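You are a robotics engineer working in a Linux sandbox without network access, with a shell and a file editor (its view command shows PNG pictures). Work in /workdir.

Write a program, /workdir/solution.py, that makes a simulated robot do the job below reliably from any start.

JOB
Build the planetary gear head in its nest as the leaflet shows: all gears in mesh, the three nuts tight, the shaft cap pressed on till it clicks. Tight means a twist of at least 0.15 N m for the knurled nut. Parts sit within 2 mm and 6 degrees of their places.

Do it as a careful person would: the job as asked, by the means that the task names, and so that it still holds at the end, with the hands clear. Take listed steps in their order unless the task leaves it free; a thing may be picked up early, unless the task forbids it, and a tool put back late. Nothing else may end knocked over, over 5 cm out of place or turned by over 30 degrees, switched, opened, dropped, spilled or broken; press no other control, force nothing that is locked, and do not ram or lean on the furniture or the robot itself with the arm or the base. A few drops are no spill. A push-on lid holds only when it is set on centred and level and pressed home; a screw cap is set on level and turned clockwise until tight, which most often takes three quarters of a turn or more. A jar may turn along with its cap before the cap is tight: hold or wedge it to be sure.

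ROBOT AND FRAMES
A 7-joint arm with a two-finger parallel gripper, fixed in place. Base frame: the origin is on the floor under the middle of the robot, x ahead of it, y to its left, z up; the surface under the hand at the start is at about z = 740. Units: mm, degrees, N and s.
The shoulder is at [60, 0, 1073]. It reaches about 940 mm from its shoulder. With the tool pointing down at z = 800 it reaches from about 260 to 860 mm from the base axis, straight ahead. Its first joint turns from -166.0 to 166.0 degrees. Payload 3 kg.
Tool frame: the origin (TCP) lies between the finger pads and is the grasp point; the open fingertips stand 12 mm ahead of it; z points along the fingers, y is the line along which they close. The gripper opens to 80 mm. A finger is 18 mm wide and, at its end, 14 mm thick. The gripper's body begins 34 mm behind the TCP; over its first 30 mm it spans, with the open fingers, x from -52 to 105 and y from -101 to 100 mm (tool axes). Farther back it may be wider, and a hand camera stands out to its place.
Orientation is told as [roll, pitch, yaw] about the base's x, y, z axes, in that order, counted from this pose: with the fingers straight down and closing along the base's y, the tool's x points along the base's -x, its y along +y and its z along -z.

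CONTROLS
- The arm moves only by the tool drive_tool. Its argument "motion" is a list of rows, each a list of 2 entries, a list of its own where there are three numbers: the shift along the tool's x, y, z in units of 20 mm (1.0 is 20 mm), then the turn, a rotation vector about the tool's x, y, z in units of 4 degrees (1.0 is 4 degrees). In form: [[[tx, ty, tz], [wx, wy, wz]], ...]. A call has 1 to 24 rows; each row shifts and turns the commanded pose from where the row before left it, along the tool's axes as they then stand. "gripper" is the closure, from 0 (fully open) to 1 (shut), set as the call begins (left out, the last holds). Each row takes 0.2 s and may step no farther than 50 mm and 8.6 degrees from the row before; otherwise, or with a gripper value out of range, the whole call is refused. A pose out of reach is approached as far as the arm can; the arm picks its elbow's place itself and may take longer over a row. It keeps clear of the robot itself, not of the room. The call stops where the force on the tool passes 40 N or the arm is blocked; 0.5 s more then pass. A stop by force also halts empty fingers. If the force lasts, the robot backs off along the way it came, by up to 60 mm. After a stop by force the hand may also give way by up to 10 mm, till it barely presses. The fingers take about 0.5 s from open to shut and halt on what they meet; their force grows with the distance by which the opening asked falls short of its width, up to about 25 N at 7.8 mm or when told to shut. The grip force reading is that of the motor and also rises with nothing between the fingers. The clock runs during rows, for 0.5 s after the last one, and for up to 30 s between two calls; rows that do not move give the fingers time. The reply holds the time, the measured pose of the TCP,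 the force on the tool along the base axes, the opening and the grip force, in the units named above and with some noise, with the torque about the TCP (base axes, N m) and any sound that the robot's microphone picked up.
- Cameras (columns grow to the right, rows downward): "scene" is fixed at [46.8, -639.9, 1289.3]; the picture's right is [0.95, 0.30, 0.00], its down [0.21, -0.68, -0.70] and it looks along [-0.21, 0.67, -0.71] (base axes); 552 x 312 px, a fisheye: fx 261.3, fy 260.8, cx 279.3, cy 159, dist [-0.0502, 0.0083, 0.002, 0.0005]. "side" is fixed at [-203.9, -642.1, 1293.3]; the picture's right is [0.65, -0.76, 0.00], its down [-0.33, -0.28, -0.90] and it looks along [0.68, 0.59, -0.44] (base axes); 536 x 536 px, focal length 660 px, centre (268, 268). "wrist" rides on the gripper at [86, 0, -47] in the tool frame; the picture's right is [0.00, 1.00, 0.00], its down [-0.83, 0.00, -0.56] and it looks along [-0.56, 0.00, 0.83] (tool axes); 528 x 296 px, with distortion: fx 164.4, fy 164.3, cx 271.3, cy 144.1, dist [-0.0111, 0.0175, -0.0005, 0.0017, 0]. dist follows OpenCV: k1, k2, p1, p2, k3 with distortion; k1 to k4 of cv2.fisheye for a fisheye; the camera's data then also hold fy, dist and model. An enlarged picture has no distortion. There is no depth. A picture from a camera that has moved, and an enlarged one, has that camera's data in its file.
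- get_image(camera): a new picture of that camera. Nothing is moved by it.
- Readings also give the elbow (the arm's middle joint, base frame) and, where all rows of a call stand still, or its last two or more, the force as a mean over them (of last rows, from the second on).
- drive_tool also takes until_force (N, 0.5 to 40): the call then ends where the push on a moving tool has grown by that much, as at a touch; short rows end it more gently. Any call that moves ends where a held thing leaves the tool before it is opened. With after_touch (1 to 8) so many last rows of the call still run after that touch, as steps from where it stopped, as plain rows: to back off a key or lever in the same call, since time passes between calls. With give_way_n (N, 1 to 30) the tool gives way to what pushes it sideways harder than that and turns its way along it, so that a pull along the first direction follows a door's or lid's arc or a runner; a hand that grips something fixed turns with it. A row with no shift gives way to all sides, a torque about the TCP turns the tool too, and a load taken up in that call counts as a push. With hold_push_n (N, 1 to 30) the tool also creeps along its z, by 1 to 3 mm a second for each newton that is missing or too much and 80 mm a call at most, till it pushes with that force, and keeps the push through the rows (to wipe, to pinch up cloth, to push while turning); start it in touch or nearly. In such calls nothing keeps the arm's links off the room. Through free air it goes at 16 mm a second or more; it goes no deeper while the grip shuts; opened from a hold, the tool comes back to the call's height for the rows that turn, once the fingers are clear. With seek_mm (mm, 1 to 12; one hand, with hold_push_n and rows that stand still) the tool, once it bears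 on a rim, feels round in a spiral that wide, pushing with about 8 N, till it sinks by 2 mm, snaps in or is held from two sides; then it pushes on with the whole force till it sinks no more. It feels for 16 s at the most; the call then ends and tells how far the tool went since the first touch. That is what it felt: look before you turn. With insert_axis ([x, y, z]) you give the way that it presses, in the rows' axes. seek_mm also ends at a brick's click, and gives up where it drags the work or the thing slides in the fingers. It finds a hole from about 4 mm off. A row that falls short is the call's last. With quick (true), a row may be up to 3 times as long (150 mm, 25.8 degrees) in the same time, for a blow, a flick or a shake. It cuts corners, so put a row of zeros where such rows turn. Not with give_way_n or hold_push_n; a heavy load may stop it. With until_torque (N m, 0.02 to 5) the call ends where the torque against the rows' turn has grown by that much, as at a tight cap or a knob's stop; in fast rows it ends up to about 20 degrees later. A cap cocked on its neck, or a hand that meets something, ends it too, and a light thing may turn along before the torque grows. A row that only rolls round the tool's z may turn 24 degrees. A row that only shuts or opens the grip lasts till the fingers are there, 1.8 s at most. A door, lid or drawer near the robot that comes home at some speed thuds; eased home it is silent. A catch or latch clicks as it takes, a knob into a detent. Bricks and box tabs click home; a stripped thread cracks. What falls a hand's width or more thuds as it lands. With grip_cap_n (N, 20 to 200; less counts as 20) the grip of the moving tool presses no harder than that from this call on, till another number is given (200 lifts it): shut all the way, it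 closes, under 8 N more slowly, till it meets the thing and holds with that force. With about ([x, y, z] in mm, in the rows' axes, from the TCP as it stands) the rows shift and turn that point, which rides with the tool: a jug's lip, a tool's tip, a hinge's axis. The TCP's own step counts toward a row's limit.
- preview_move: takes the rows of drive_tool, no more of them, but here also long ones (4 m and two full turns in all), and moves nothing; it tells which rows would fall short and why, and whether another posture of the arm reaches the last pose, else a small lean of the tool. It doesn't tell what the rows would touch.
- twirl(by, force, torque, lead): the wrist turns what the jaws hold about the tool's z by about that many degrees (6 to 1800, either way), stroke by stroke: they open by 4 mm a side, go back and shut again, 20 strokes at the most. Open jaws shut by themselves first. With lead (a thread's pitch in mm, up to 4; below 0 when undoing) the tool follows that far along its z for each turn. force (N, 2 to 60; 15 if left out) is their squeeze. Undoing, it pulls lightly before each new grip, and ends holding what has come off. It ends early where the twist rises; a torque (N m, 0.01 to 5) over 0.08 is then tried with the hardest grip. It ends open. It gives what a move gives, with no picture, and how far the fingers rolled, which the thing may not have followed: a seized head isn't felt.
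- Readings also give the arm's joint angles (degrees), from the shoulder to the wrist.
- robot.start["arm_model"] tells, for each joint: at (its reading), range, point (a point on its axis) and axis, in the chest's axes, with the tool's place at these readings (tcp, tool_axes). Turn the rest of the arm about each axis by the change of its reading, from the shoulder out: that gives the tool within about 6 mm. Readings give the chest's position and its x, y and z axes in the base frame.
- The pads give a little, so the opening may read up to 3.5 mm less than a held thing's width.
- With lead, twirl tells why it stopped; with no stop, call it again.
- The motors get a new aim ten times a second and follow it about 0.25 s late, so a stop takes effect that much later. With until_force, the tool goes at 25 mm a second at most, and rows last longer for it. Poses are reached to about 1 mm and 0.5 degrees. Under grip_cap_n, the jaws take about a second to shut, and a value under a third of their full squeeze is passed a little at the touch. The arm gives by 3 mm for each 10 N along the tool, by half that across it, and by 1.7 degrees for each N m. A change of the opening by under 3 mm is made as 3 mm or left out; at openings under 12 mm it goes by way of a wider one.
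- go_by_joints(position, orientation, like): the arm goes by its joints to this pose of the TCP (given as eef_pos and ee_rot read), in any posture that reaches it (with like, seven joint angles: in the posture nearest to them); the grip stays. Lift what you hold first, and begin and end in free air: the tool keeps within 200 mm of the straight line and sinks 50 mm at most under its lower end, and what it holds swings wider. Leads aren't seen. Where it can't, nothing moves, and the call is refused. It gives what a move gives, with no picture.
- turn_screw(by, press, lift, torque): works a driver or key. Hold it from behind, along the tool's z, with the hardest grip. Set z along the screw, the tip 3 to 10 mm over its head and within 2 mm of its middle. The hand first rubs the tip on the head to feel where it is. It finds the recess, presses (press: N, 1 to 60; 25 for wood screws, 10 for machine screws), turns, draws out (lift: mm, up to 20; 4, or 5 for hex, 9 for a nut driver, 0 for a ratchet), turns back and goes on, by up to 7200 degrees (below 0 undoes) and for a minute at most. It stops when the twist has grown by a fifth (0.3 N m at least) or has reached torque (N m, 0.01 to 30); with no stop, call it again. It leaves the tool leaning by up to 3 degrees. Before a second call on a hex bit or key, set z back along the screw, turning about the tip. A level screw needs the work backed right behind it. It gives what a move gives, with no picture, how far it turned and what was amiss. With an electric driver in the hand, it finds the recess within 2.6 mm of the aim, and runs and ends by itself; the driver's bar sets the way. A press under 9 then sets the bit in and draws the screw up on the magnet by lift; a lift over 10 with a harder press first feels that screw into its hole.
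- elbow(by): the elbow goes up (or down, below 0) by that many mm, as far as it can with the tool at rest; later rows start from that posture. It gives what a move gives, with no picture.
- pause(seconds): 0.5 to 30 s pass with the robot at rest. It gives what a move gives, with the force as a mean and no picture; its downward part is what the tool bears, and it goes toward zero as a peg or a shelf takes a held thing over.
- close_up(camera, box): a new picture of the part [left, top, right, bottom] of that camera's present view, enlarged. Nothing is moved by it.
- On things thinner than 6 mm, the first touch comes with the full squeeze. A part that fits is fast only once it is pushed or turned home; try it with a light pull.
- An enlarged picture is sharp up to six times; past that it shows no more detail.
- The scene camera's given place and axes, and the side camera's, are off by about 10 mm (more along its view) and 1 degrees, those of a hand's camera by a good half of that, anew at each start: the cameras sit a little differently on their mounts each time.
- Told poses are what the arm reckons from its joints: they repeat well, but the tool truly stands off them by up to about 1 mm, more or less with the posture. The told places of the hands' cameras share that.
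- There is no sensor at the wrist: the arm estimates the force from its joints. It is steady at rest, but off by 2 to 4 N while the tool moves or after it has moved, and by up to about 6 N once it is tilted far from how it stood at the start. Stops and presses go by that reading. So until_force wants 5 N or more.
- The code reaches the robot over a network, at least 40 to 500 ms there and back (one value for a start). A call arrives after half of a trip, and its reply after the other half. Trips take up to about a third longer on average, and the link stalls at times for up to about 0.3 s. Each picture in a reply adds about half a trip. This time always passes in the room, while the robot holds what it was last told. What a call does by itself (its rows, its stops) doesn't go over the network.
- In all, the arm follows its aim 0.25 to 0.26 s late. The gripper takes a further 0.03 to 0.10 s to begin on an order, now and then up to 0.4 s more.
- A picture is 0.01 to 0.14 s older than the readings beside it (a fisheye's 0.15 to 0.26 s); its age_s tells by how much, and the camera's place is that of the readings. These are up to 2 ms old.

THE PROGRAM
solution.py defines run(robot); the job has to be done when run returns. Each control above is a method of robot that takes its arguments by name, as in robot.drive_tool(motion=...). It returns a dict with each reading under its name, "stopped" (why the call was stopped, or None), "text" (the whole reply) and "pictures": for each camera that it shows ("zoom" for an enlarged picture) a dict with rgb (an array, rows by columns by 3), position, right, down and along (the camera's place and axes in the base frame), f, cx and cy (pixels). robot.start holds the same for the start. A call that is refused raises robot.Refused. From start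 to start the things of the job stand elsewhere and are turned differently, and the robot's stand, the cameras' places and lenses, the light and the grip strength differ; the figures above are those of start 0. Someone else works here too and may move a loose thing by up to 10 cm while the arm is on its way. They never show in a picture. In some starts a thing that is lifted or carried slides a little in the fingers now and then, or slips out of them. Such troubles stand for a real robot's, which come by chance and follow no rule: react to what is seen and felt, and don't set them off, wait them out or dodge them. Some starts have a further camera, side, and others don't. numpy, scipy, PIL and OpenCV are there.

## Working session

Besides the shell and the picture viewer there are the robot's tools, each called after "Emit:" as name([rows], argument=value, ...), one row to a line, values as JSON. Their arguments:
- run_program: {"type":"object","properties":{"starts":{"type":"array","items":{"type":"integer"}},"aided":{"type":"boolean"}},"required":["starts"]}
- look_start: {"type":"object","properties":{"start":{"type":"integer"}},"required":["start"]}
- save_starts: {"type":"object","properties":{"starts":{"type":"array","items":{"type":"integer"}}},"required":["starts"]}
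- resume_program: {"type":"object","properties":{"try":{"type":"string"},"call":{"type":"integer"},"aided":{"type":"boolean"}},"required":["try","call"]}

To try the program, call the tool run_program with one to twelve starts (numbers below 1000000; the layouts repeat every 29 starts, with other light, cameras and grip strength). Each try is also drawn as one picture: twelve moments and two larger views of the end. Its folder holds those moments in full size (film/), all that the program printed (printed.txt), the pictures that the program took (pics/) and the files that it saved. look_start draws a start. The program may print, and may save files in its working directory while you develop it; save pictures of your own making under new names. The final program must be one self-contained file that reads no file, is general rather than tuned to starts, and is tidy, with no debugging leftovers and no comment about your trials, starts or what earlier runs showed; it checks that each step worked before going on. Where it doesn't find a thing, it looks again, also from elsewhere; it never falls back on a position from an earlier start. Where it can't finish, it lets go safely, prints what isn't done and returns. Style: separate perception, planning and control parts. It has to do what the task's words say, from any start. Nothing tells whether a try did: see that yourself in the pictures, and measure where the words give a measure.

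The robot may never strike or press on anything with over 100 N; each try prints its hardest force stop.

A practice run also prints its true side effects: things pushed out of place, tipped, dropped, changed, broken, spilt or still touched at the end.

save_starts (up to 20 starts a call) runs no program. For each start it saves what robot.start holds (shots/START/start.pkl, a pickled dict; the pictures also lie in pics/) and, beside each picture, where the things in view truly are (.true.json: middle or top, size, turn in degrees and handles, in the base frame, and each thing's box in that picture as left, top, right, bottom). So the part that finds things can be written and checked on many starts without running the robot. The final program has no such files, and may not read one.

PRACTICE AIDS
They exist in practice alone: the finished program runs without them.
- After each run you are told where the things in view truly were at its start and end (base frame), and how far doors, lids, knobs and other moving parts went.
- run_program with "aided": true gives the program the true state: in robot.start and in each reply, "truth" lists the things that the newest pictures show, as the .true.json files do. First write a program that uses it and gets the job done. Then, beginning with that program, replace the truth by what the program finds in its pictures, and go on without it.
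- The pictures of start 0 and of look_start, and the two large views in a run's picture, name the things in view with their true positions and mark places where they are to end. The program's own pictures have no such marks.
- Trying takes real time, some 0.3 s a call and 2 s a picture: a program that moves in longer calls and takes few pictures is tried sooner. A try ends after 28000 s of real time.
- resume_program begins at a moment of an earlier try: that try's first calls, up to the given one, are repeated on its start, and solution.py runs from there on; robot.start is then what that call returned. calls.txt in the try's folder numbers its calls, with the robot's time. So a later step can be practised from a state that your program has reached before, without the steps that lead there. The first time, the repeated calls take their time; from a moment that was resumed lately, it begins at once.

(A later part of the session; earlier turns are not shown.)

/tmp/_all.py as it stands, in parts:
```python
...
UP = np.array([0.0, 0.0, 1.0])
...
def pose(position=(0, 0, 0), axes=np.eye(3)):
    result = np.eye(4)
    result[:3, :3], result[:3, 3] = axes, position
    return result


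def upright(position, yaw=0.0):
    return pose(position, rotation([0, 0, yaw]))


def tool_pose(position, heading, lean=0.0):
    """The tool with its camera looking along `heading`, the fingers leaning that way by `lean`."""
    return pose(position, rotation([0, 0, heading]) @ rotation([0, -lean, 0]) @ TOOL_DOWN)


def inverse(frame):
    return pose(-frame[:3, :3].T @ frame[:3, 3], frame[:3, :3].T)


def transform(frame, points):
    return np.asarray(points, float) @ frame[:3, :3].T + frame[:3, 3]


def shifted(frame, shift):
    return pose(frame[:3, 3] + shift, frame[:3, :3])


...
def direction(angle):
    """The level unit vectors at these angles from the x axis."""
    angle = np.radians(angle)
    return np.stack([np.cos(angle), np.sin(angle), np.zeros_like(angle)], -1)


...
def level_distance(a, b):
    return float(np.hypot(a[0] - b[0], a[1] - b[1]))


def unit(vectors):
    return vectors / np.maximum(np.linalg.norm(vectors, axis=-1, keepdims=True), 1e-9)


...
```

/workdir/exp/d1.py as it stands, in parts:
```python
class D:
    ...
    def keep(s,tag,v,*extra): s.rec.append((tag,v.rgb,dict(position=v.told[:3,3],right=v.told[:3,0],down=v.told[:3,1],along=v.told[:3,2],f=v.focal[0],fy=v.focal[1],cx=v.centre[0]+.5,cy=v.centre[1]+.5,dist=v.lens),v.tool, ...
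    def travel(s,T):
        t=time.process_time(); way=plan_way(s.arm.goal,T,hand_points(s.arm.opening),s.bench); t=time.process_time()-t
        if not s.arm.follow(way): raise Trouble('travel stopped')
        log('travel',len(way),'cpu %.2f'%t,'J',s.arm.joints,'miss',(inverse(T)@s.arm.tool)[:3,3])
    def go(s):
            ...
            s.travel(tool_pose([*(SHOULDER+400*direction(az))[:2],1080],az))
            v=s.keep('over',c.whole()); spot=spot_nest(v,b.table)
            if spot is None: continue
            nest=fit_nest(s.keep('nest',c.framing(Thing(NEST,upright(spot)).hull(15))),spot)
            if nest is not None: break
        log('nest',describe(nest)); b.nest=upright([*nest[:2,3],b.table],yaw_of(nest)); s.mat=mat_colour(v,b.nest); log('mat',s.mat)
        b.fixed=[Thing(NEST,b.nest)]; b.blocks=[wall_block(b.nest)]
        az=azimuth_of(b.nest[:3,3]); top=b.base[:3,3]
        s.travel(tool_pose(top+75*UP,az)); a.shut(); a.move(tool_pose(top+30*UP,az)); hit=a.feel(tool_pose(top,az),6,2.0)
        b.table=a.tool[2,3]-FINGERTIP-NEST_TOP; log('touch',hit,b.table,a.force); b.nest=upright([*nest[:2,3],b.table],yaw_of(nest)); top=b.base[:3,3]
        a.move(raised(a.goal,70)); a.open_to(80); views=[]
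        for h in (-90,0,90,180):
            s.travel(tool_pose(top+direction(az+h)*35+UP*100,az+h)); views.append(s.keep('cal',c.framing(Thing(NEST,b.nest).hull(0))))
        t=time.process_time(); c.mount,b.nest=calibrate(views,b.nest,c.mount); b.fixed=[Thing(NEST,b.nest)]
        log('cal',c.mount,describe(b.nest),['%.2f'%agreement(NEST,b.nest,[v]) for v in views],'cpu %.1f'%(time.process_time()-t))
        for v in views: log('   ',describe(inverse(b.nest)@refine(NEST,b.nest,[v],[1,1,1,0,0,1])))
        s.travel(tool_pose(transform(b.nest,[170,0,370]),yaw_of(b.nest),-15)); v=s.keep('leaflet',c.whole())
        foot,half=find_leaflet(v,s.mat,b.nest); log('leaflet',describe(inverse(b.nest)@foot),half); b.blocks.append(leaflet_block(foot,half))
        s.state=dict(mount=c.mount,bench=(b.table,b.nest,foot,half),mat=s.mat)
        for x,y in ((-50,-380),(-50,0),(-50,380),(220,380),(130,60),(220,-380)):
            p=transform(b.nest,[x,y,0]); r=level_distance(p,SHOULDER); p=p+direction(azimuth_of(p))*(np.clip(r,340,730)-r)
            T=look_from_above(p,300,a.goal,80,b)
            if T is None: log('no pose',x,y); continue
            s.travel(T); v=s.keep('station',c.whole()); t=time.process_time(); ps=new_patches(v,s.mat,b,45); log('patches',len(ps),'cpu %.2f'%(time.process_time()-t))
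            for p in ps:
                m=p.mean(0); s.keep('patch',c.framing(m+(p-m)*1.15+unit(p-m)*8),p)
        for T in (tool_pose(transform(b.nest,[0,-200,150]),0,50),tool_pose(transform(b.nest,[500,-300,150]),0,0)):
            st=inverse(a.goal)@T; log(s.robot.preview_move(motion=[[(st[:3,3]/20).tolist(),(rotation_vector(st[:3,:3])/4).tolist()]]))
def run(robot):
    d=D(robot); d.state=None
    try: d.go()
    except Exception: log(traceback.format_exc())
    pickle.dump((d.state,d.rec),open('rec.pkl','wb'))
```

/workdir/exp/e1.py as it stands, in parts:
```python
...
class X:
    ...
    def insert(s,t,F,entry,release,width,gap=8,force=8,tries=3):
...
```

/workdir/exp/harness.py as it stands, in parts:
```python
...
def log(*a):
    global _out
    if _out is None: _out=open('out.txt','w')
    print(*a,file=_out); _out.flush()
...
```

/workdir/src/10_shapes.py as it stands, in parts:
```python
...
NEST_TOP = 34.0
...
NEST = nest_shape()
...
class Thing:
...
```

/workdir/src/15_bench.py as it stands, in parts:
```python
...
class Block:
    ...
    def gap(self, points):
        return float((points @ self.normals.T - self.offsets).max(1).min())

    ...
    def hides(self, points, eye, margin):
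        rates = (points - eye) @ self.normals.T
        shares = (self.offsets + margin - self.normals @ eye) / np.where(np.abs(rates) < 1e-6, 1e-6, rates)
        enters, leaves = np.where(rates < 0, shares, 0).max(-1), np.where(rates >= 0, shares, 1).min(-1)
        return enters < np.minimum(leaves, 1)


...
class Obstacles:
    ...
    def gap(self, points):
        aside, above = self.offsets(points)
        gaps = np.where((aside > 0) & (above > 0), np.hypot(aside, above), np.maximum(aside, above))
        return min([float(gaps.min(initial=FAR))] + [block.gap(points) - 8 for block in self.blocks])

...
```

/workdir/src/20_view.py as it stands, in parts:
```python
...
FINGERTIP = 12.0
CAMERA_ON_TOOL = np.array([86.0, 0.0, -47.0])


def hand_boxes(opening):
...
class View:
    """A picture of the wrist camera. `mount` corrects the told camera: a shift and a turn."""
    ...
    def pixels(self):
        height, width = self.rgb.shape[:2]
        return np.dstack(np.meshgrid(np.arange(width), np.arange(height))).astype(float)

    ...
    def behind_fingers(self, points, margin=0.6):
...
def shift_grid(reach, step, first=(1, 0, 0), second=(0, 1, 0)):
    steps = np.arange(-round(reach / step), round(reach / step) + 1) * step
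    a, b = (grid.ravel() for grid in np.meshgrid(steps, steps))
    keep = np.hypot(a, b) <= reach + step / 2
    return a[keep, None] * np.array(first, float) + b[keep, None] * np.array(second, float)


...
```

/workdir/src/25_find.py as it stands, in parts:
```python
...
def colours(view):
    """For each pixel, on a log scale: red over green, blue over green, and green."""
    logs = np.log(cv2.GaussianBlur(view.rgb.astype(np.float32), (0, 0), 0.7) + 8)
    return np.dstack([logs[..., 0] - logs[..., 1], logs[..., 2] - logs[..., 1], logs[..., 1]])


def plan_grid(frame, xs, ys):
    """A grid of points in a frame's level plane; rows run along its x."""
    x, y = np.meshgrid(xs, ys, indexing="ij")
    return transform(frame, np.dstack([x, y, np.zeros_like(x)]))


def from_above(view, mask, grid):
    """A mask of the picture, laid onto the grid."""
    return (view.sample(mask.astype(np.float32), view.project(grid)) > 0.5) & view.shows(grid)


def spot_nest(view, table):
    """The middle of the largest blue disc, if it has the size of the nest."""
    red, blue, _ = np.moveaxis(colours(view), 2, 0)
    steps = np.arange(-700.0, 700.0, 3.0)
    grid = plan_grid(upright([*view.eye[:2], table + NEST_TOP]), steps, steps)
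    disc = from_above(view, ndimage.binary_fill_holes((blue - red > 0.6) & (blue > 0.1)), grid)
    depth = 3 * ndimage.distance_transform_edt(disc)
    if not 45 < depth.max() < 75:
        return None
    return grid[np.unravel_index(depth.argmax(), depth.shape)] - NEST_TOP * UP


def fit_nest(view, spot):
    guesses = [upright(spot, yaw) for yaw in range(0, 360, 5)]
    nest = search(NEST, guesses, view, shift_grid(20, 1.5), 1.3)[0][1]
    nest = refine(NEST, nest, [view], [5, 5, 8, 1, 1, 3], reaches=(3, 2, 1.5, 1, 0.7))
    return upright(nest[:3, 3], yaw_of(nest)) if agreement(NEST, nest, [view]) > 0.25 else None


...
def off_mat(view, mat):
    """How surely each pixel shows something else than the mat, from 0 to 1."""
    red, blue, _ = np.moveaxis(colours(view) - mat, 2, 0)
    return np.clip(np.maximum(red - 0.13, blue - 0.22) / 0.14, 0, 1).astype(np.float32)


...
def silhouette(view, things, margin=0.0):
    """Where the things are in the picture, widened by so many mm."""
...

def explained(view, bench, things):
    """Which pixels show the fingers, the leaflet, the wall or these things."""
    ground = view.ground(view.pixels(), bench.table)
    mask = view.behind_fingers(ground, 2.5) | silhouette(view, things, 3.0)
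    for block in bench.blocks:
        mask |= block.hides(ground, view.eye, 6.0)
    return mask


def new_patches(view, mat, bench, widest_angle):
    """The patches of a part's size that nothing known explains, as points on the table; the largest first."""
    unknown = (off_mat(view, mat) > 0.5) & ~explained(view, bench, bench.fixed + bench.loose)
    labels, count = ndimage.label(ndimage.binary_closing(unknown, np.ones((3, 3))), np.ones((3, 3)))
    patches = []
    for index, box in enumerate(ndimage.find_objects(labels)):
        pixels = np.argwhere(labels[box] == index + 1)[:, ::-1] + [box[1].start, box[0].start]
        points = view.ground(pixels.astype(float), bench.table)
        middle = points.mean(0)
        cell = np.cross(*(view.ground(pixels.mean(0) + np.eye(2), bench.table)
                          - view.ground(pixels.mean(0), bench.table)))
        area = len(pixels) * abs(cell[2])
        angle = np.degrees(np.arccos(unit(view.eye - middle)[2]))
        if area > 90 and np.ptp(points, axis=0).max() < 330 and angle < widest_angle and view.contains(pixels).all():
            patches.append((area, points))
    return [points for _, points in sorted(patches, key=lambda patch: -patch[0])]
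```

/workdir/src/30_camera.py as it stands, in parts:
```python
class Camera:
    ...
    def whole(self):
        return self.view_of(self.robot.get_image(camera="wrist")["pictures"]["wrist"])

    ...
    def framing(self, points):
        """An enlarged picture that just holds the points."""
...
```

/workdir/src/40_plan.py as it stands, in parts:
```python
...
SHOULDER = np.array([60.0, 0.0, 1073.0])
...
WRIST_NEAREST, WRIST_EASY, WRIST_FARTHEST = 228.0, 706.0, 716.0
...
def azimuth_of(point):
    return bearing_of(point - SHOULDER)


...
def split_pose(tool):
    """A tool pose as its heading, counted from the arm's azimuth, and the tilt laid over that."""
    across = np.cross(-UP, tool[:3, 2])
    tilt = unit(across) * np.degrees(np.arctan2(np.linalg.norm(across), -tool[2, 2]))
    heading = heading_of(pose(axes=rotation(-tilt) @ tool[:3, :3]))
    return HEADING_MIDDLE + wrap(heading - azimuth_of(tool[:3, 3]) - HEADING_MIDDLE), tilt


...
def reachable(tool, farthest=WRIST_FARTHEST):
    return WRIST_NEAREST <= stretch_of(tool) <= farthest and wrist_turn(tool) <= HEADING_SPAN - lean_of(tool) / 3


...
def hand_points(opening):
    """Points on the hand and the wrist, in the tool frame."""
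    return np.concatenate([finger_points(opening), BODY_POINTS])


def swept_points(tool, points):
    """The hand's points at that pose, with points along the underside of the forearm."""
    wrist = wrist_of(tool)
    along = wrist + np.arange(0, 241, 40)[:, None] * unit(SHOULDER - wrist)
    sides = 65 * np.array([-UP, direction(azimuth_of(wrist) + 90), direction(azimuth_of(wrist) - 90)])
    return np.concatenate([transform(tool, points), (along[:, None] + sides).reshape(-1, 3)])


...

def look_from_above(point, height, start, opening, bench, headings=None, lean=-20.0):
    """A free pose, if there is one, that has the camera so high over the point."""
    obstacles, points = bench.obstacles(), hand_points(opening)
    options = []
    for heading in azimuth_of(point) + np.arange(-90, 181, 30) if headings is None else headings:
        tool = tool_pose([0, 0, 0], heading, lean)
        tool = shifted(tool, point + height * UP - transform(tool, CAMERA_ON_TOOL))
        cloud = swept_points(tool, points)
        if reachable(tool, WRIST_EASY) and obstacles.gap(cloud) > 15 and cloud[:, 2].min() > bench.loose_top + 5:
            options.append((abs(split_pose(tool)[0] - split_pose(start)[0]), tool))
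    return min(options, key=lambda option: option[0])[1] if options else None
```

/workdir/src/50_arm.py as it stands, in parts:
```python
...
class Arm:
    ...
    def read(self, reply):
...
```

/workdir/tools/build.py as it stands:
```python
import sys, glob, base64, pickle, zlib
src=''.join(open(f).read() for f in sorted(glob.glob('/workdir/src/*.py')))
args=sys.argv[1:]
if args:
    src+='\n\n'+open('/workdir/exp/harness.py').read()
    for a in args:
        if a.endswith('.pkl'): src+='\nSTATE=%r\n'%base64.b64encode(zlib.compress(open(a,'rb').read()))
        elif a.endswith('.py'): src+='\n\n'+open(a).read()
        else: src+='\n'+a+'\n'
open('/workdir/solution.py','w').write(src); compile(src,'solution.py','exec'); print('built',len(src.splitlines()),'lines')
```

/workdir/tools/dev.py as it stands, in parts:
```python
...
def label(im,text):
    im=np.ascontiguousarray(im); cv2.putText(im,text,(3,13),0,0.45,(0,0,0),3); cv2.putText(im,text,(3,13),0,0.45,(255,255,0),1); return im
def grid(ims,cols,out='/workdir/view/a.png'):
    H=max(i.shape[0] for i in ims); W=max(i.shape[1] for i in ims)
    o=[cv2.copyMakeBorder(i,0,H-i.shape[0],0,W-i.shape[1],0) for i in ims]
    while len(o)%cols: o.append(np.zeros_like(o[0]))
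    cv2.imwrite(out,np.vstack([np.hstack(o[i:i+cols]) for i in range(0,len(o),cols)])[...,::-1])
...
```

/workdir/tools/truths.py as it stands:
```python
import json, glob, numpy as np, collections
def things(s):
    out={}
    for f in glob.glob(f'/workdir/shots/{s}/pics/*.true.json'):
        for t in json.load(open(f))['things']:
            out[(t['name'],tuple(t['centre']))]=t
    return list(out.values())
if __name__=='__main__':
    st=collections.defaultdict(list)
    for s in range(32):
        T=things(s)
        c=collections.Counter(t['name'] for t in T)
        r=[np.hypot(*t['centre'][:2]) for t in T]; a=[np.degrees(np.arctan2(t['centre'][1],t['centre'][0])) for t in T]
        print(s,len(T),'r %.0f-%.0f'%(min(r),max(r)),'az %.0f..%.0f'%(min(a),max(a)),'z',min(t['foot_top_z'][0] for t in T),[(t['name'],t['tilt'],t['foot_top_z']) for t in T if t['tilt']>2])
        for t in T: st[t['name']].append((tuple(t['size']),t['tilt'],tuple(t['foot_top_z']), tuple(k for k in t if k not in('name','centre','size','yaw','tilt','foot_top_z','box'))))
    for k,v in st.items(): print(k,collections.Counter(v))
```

```bash
cd /workdir; for s in 4 10; do echo == $s; grep -v '^    \.' runs/024_start$s/out.txt | cut -c1-700; done
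```

```text
== 4
   #2 go_by n0 position orientation like t1 [454.8 -60.6 1080.4] [0.0 -0.2 -8.4] F[0 0 0] w80.0 g0 J7=1 
[ -6.  -26.6  -2.5 144.3  -1.2  62.1   0.7]
travel 5 cpu 0.00 J [ -6.  -26.2  -2.4 144.1  -1.2  62.    1. ] miss [-0.79  0.36  0.7 ]
travel 7 cpu 0.00 J [ -1.3 -25.9   1.4 143.8   0.4  62.5  -0.1] miss [-0.9  0.2  0.8]
travel 17 cpu 0.01 J [ 29.6 -28.7  23.3 143.8  12.3  63.2 -10.5] miss [-0.57 -0.05  0.  ]
travel 30 cpu 0.01 J [-31.3 -28.6 -21.7 144.  -11.3  63.    9.5] miss [-0.12  0.98 -0.2 ]
travel 43 cpu 0.01 J [ 99.4 -26.7  10.  144.2   4.7  62.4  -4. ] miss [0.81 0.92 1.3 ]
travel 56 cpu 0.01 J [-63.5 -35.9 -41.7 143.2 -24.9  67.   20.9] miss [0.22 0.67 0.9 ]
Traceback (most recent call last):
  File "solution.py", line 1148, in run
    try: d.go()
         ~~~~^^
  File "solution.py", line 1123, in go
    log('nest',describe(nest)); b.nest=upright([*nest[:2,3],b.table],yaw_of(nest)); s.mat=mat_colour(v,b.nest); log('mat',s.mat)
                        ^^^^
UnboundLocalError: cannot access local variable 'nest' where it is not associated with a value

== 10
   #2 go_by n0 position orientation like t3 [23.8 398.3 1080.1] [0.0 -0.1 95.1] F[0 0 0] w79.9 g0 J7=-1 
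[ 92.6 -26.4   2.4 144.2   1.2  62.2  -0.9]
travel 5 cpu 0.00 J [ 92.5 -26.4   2.4 144.2   1.2  62.1  -0.9] miss [-0.01 -0.08  0.  ]
nest [291.40 429.47 739.07] yaw 44.8 tilt 0.0
mat [-0.46 -0.29  4.53]
travel 26 cpu 0.01 J [ 74.4  13.7 -12.  139.8   5.9  27.   -4.1] miss [-0.08 -0.53  0.4 ]
   #8 drive n1 gripp=1 t15 [291.9 429.3 848.7] [-0.2 0.1 61.6] F[0 -1 1] w0.0 g19 J7=-4 
   #10 drive n15 until=6 t19 [291.8 429.0 787.1] [-0.1 0.1 61.6] F[-2 -1 0] w0.0 g19 J7=-7 stopped in row 10: the force on the tool changed by as much as was asked; the commanded pose now lies on the row's line, as far along as the tool got
touch True 741.1 [-1.5 -0.9  0. ]
   #12 drive n1 gripp=0 t23 [291.7 429.1 857.3] [-0.2 0.1 61.6] F[0 0 -1] w79.9 g0 J7=-3 
travel 16 cpu 0.01 J [ 82.1  10.8 -23.7 139.4   8.2  31.1  79.9] miss [-0.28  0.3   0.1 ]
travel 16 cpu 0.01 J [ 69.4  14.3  -7.5 132.9   3.6  33.1  -2.8] miss [-0.22 -0.8   0.2 ]
travel 16 cpu 0.01 J [ 61.4   9.7   4.1 139.6  -1.   30.9 -85.3] miss [ 0.99  0.12 -0.1 ]
travel 17 cpu 0.01 J [  48.     5.2   13.2  146.6   -2.6   28.2 -177.9] miss [0.37 0.6  0.2 ]
cal [ 1.18  3.16 -0.53  0.2   0.05 -0.41] [290.35 431.09 741.10] yaw 45.3 tilt 0.0 ['0.95', '0.96', '0.98', '0.97'] cpu 0.5
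    [0.02 0.09 -0.11] yaw -0.0 tilt 0.0
    [0.18 -0.14 -0.00] yaw 0.0 tilt 0.0
    [-0.13 -0.08 0.24] yaw -0.0 tilt 0.0
    [-0.04 0.02 -0.07] yaw 0.0 tilt 0.0
travel 44 cpu 0.01 J [52.9 30.1  5.5 67.9  0.4 96.8 12.6] miss [ 0.06  0.06 -0.61]
leaflet [250.03 129.86 0.00] yaw -2.7 tilt 0.0 220.0
travel 28 cpu 0.01 J [ 25.8  18.2 -11.2 107.5   3.2  74.7  -2.6] miss [-0.08  0.59 -1.5 ]
patches 10 cpu 0.20
travel 20 cpu 0.01 J [ 53.1  11.7  11.  117.   -2.2  71.9   1.6] miss [-0.59 -0.63  0.13]
patches 14 cpu 0.19
travel 21 cpu 0.01 J [ 88.5  44.7  25.7  69.7 -32.2  85.2 -39.4] miss [0.51 1.55 0.85]
patches 4 cpu 0.20
travel 10 cpu 0.00 J [ 75.8  44.2  24.3  71.7 -37.5  75.1 -65.4] miss [0.27 0.46 0.33]
patches 6 cpu 0.19
travel 13 cpu 0.01 J [ 56.1  24.6  20.8 102.  -31.8  63.  -61.7] miss [-0.28 -0.13  0.45]
patches 7 cpu 0.20
travel 21 cpu 0.03 J [ 33.1  42.    4.1  72.2 -23.9  71.3 -71.3] miss [-0.7  -1.61 -0.66]
patches 5 cpu 0.19
{'stopped': None, 'text': 'every row is in reach', 'every row is in reach': '', 'pictures': {}}
{'stopped': None, 'text': 'would fall short: row 1 (row 1: the arm is stretched; short by 219.0 mm and 94.0 degrees; no clear posture reaches the last pose from here)', 'would fall short': 'row 1 (row 1: the arm is stretched; short by 219.0 mm and 94.0 degrees; no clear posture reaches the last pose from here)', 'pictures': {}}
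```

```bash
cd /workdir; cat >> tools/dev.py <<'EOF'
def load(run,s):
    state,rec=pickle.load(open('/workdir/runs/%03d_start%d/rec.pkl'%(run,s),'rb'))
    mount=state['mount'] if state else np.zeros(6)
    return state,[(tag,View(dict(rgb=rgb,**p),tool,op,mount),extra) for tag,rgb,p,tool,op,extra in rec]
EOF
python3 - <<'EOF'
import sys; sys.path.insert(0,'tools')
exec(open('tools/dev.py').read())
from truths import things
N=pickle.load(open('tools/nests.pkl','rb'))
for s in range(29):
    for t in things(s):
        if t['foot_top_z'][0]>742: print(s,t['name'],t['foot_top_z'],transform(inverse(N[s]),t['centre']))
st,rec=load(24,4); ims=[v.rgb for tag,v,e in rec[1:3]]
st,rec=load(24,10); ims+=[v.rgb for tag,v,e in rec if tag in('leaflet','station')]
grid(ims,3)
EOF
```

```text
4 output carrier [746.0, 810.0] [150.2  222.61  58.23]
15 output carrier [746.0, 810.0] [-48.39 -50.46  40.75]
23 output carrier [746.0, 810.0] [-64.2   22.42  34.45]
```

View /workdir/view/a.png

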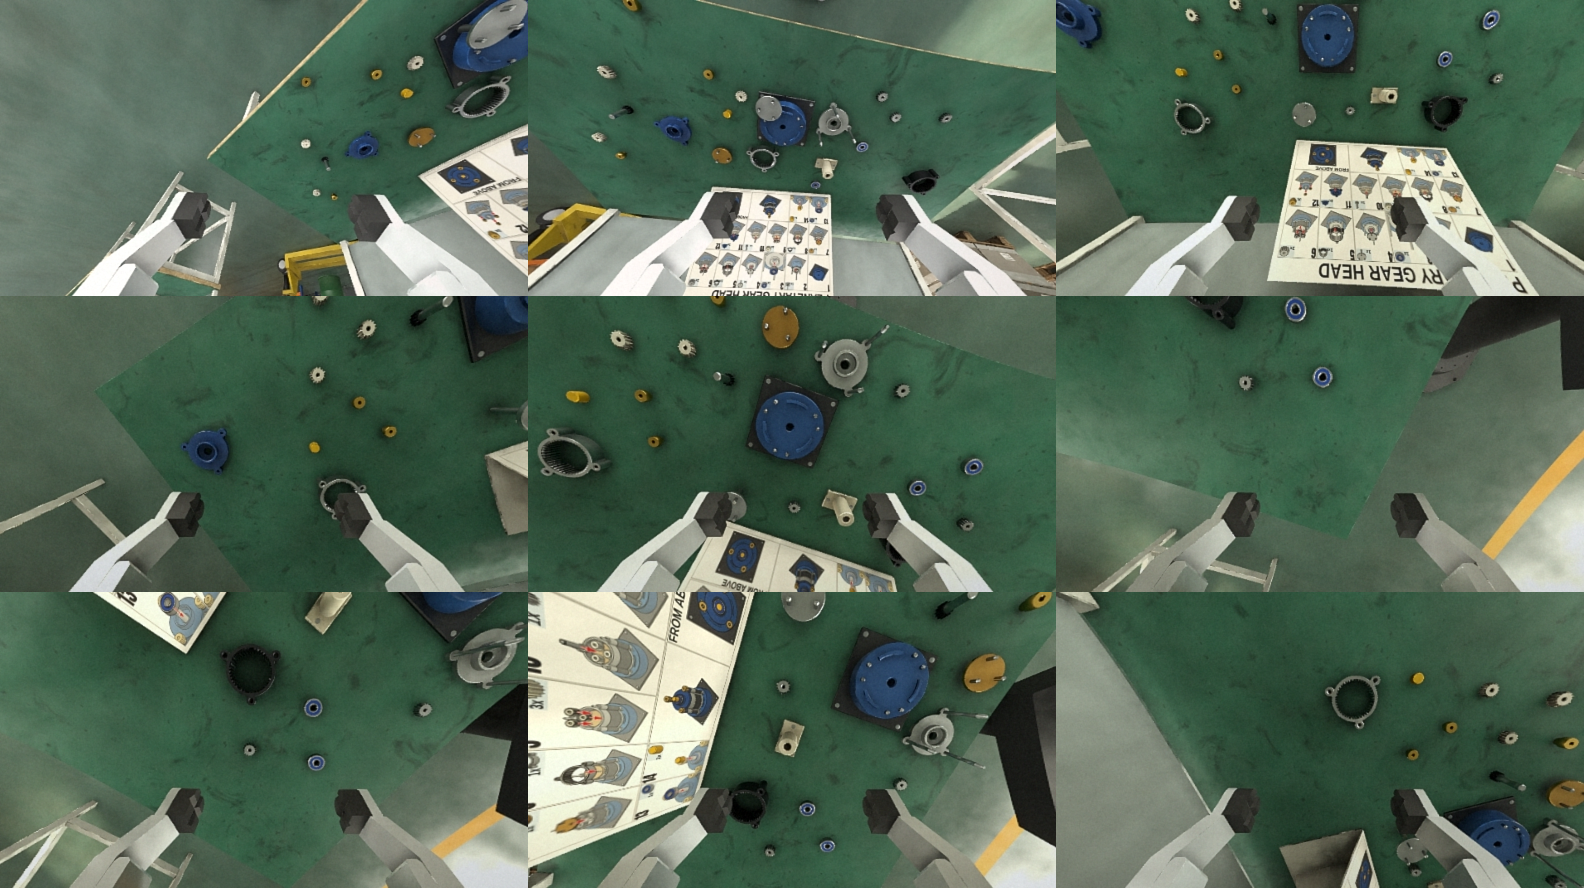

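```bash
cd /workdir; python3 - <<'EOF'
s=open('src/25_find.py').read()
a=s.index('def spot_nest'); b=s.index('def fit_nest')
s=s[:a]+'''def is_blue(tints):
    return (tints[..., 1] - tints[..., 0] > 0.6) & (tints[..., 1] > 0.1)


def spot_nest(view, table):
    """The place where a disc of the nest's size is bluest, if it is mostly blue."""
    steps = np.arange(-700.0, 700.0, 4.0)
    grid = plan_grid(upright([*view.eye[:2], table + NEST_TOP]), steps, steps)
    disc = cv2.getStructuringElement(cv2.MORPH_ELLIPSE, (29, 29)).astype(np.float32)
    share = cv2.filter2D(from_above(view, is_blue(colours(view)), grid).astype(np.float32), -1, disc / disc.sum())
    if share.max() < 0.62:
        return None
    return grid[np.unravel_index(share.argmax(), share.shape)] - NEST_TOP * UP


'''+s[b:]
s=s.replace("shift_grid(20, 1.5), 1.3)","shift_grid(26, 1.5), 1.3)")
a=s.index('def explained'); b=s.index('def new_patches')
s=s[:a]+'''def unexplained(view, mat, bench, things):
    """For each pixel, from 0 to 1, how surely it shows something that is neither mat nor nest; and
    which pixels tell nothing, since the fingers, the leaflet, the wall or these things are there."""
    ground = view.ground(view.pixels(), bench.table)
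    hidden = view.behind_fingers(ground, 2.5) | silhouette(view, [t for t in things if t.shape is not NEST], 3.0)
    for block in bench.blocks:
        hidden |= block.hides(ground, view.eye, 6.0)
    tints = colours(view)
    like_nest = is_blue(tints) | (tints[..., 2] < mat[2] - 0.2) & (tints[..., 0] - tints[..., 1] < 0.4)
    like_nest &= silhouette(view, [Thing(NEST, bench.nest)], 3.0)
    return off_mat(view, mat) * ~like_nest, hidden


'''+s[b:]
s=s.replace("""    unknown = (off_mat(view, mat) > 0.5) & ~explained(view, bench, bench.fixed + bench.loose)
    labels, count = ndimage.label(ndimage.binary_closing(unknown, np.ones((3, 3))), np.ones((3, 3)))""","""    strange, hidden = unexplained(view, mat, bench, bench.fixed + bench.loose)
    labels, _ = ndimage.label(ndimage.binary_closing((strange > 0.5) & ~hidden, np.ones((3, 3))), np.ones((3, 3)))""")
open('src/25_find.py','w').write(s)

s=open('src/40_plan.py').read()
s=s[:s.index('def look_from_above')]+'''def camera_over(point, heading, lean):
    """The tool pose that has the camera at that point."""
    tool = tool_pose([0, 0, 0], heading, lean)
    return shifted(tool, point - transform(tool, CAMERA_ON_TOOL))


def in_free_air(tool, opening, bench, obstacles):
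    cloud = swept_points(tool, hand_points(opening))
    return cloud[:, 2].min() > bench.loose_top + 4 and obstacles.gap(cloud) > 12


def bench_cells(bench):
    """Points all over the part of the table that can be reached."""
    cells = plan_grid(bench.nest, np.arange(-200, 440, 40.0), np.arange(-600, 601, 40.0)).reshape(-1, 3)
    distances = np.linalg.norm((cells - SHOULDER)[:, :2], axis=1)
    free = [all(block.gap(cell[None]) > 0 for block in bench.blocks) for cell in cells]
    return cells[(distances > 200) & (distances < 920) & free]


def covered(cells, tool, bench):
    """Which cells the camera has in good view from that pose."""
    eye = transform(tool, CAMERA_ON_TOOL)
    rays = unit(cells - eye)
    across, down, along = (rays @ tool[:3, :3] @ CAMERA_AXES).T
    good = (rays[:, 2] < -0.76) & (np.abs(across) < 1.25 * along) & (down > -0.68 * along) & (down < 0.24 * along)
    for block in bench.blocks:
        good &= ~block.hides(cells, eye, 0.0)
    return good


def next_look(cells, height, start, opening, bench):
    """The pose, with the camera so high over the table, that shows the most of these cells."""
    options = []
    for cell in cells[::max(1, len(cells) // 40)]:
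        azimuth = azimuth_of(cell)
        place = cell + direction(azimuth) * (np.clip(level_distance(cell, SHOULDER), 330, 760) - level_distance(cell, SHOULDER))
        for heading in azimuth + np.arange(-90, 181, 45):
            tool = camera_over(place + height * UP, heading, -20.0)
            if reachable(tool, WRIST_EASY):
                effort = (abs(split_pose(tool)[0] - split_pose(start)[0]) / 2000
                          + level_distance(tool[:3, 3], start[:3, 3]) / 3000)
                options.append((covered(cells, tool, bench).sum() * (1 - effort), tool))
    obstacles = bench.obstacles()
    for gain, tool in sorted(options, key=lambda option: -option[0]):
        if gain > 0 and in_free_air(tool, opening, bench, obstacles):
            return tool
    return None
'''
open('src/40_plan.py','w').write(s)
s=open('/workdir/src/20_view.py').read()
s=s.replace("CAMERA_ON_TOOL = np.array([86.0, 0.0, -47.0])\n","CAMERA_ON_TOOL = np.array([86.0, 0.0, -47.0])\nCAMERA_AXES = np.array([[0, 1, 0], [-0.83, 0, -0.56], [-0.56, 0, 0.83]]).T\n")
open('/workdir/src/20_view.py','w').write(s)

s=open('exp/d1.py').read()
a=s.index("        s.travel(tool_pose(top+75*UP,az))"); b=s.index("        for h in (-90")
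s=s[:a]+"        views=[]\n"+s[b:]
a=s.index("        for x,y in ((-50"); b=s.index("def run(")
s=s[:a]+'''        cells=bench_cells(b); n0=len(cells)
        for k in range(9):
            t=time.process_time(); T=next_look(cells,320,a.goal,80,b); t=time.process_time()-t
            if T is None or len(cells)<8: break
            cells=cells[~covered(cells,T,b)]; log('left',len(cells),'of',n0,'cpu %.1f'%t)
            s.travel(T); v=s.keep('station',c.whole()); t=time.process_time(); ps=new_patches(v,s.mat,b,45); log('patches',len(ps),'cpu %.2f'%(time.process_time()-t))
            for p in ps:
                m=p.mean(0); s.keep('patch',c.framing(m+(p-m)*1.15+unit(p-m)*8),p)
'''+s[b:]
open('exp/d1.py','w').write(s)
EOF
python3 tools/build.py exp/d1.py
```

```text
built 1191 lines
```

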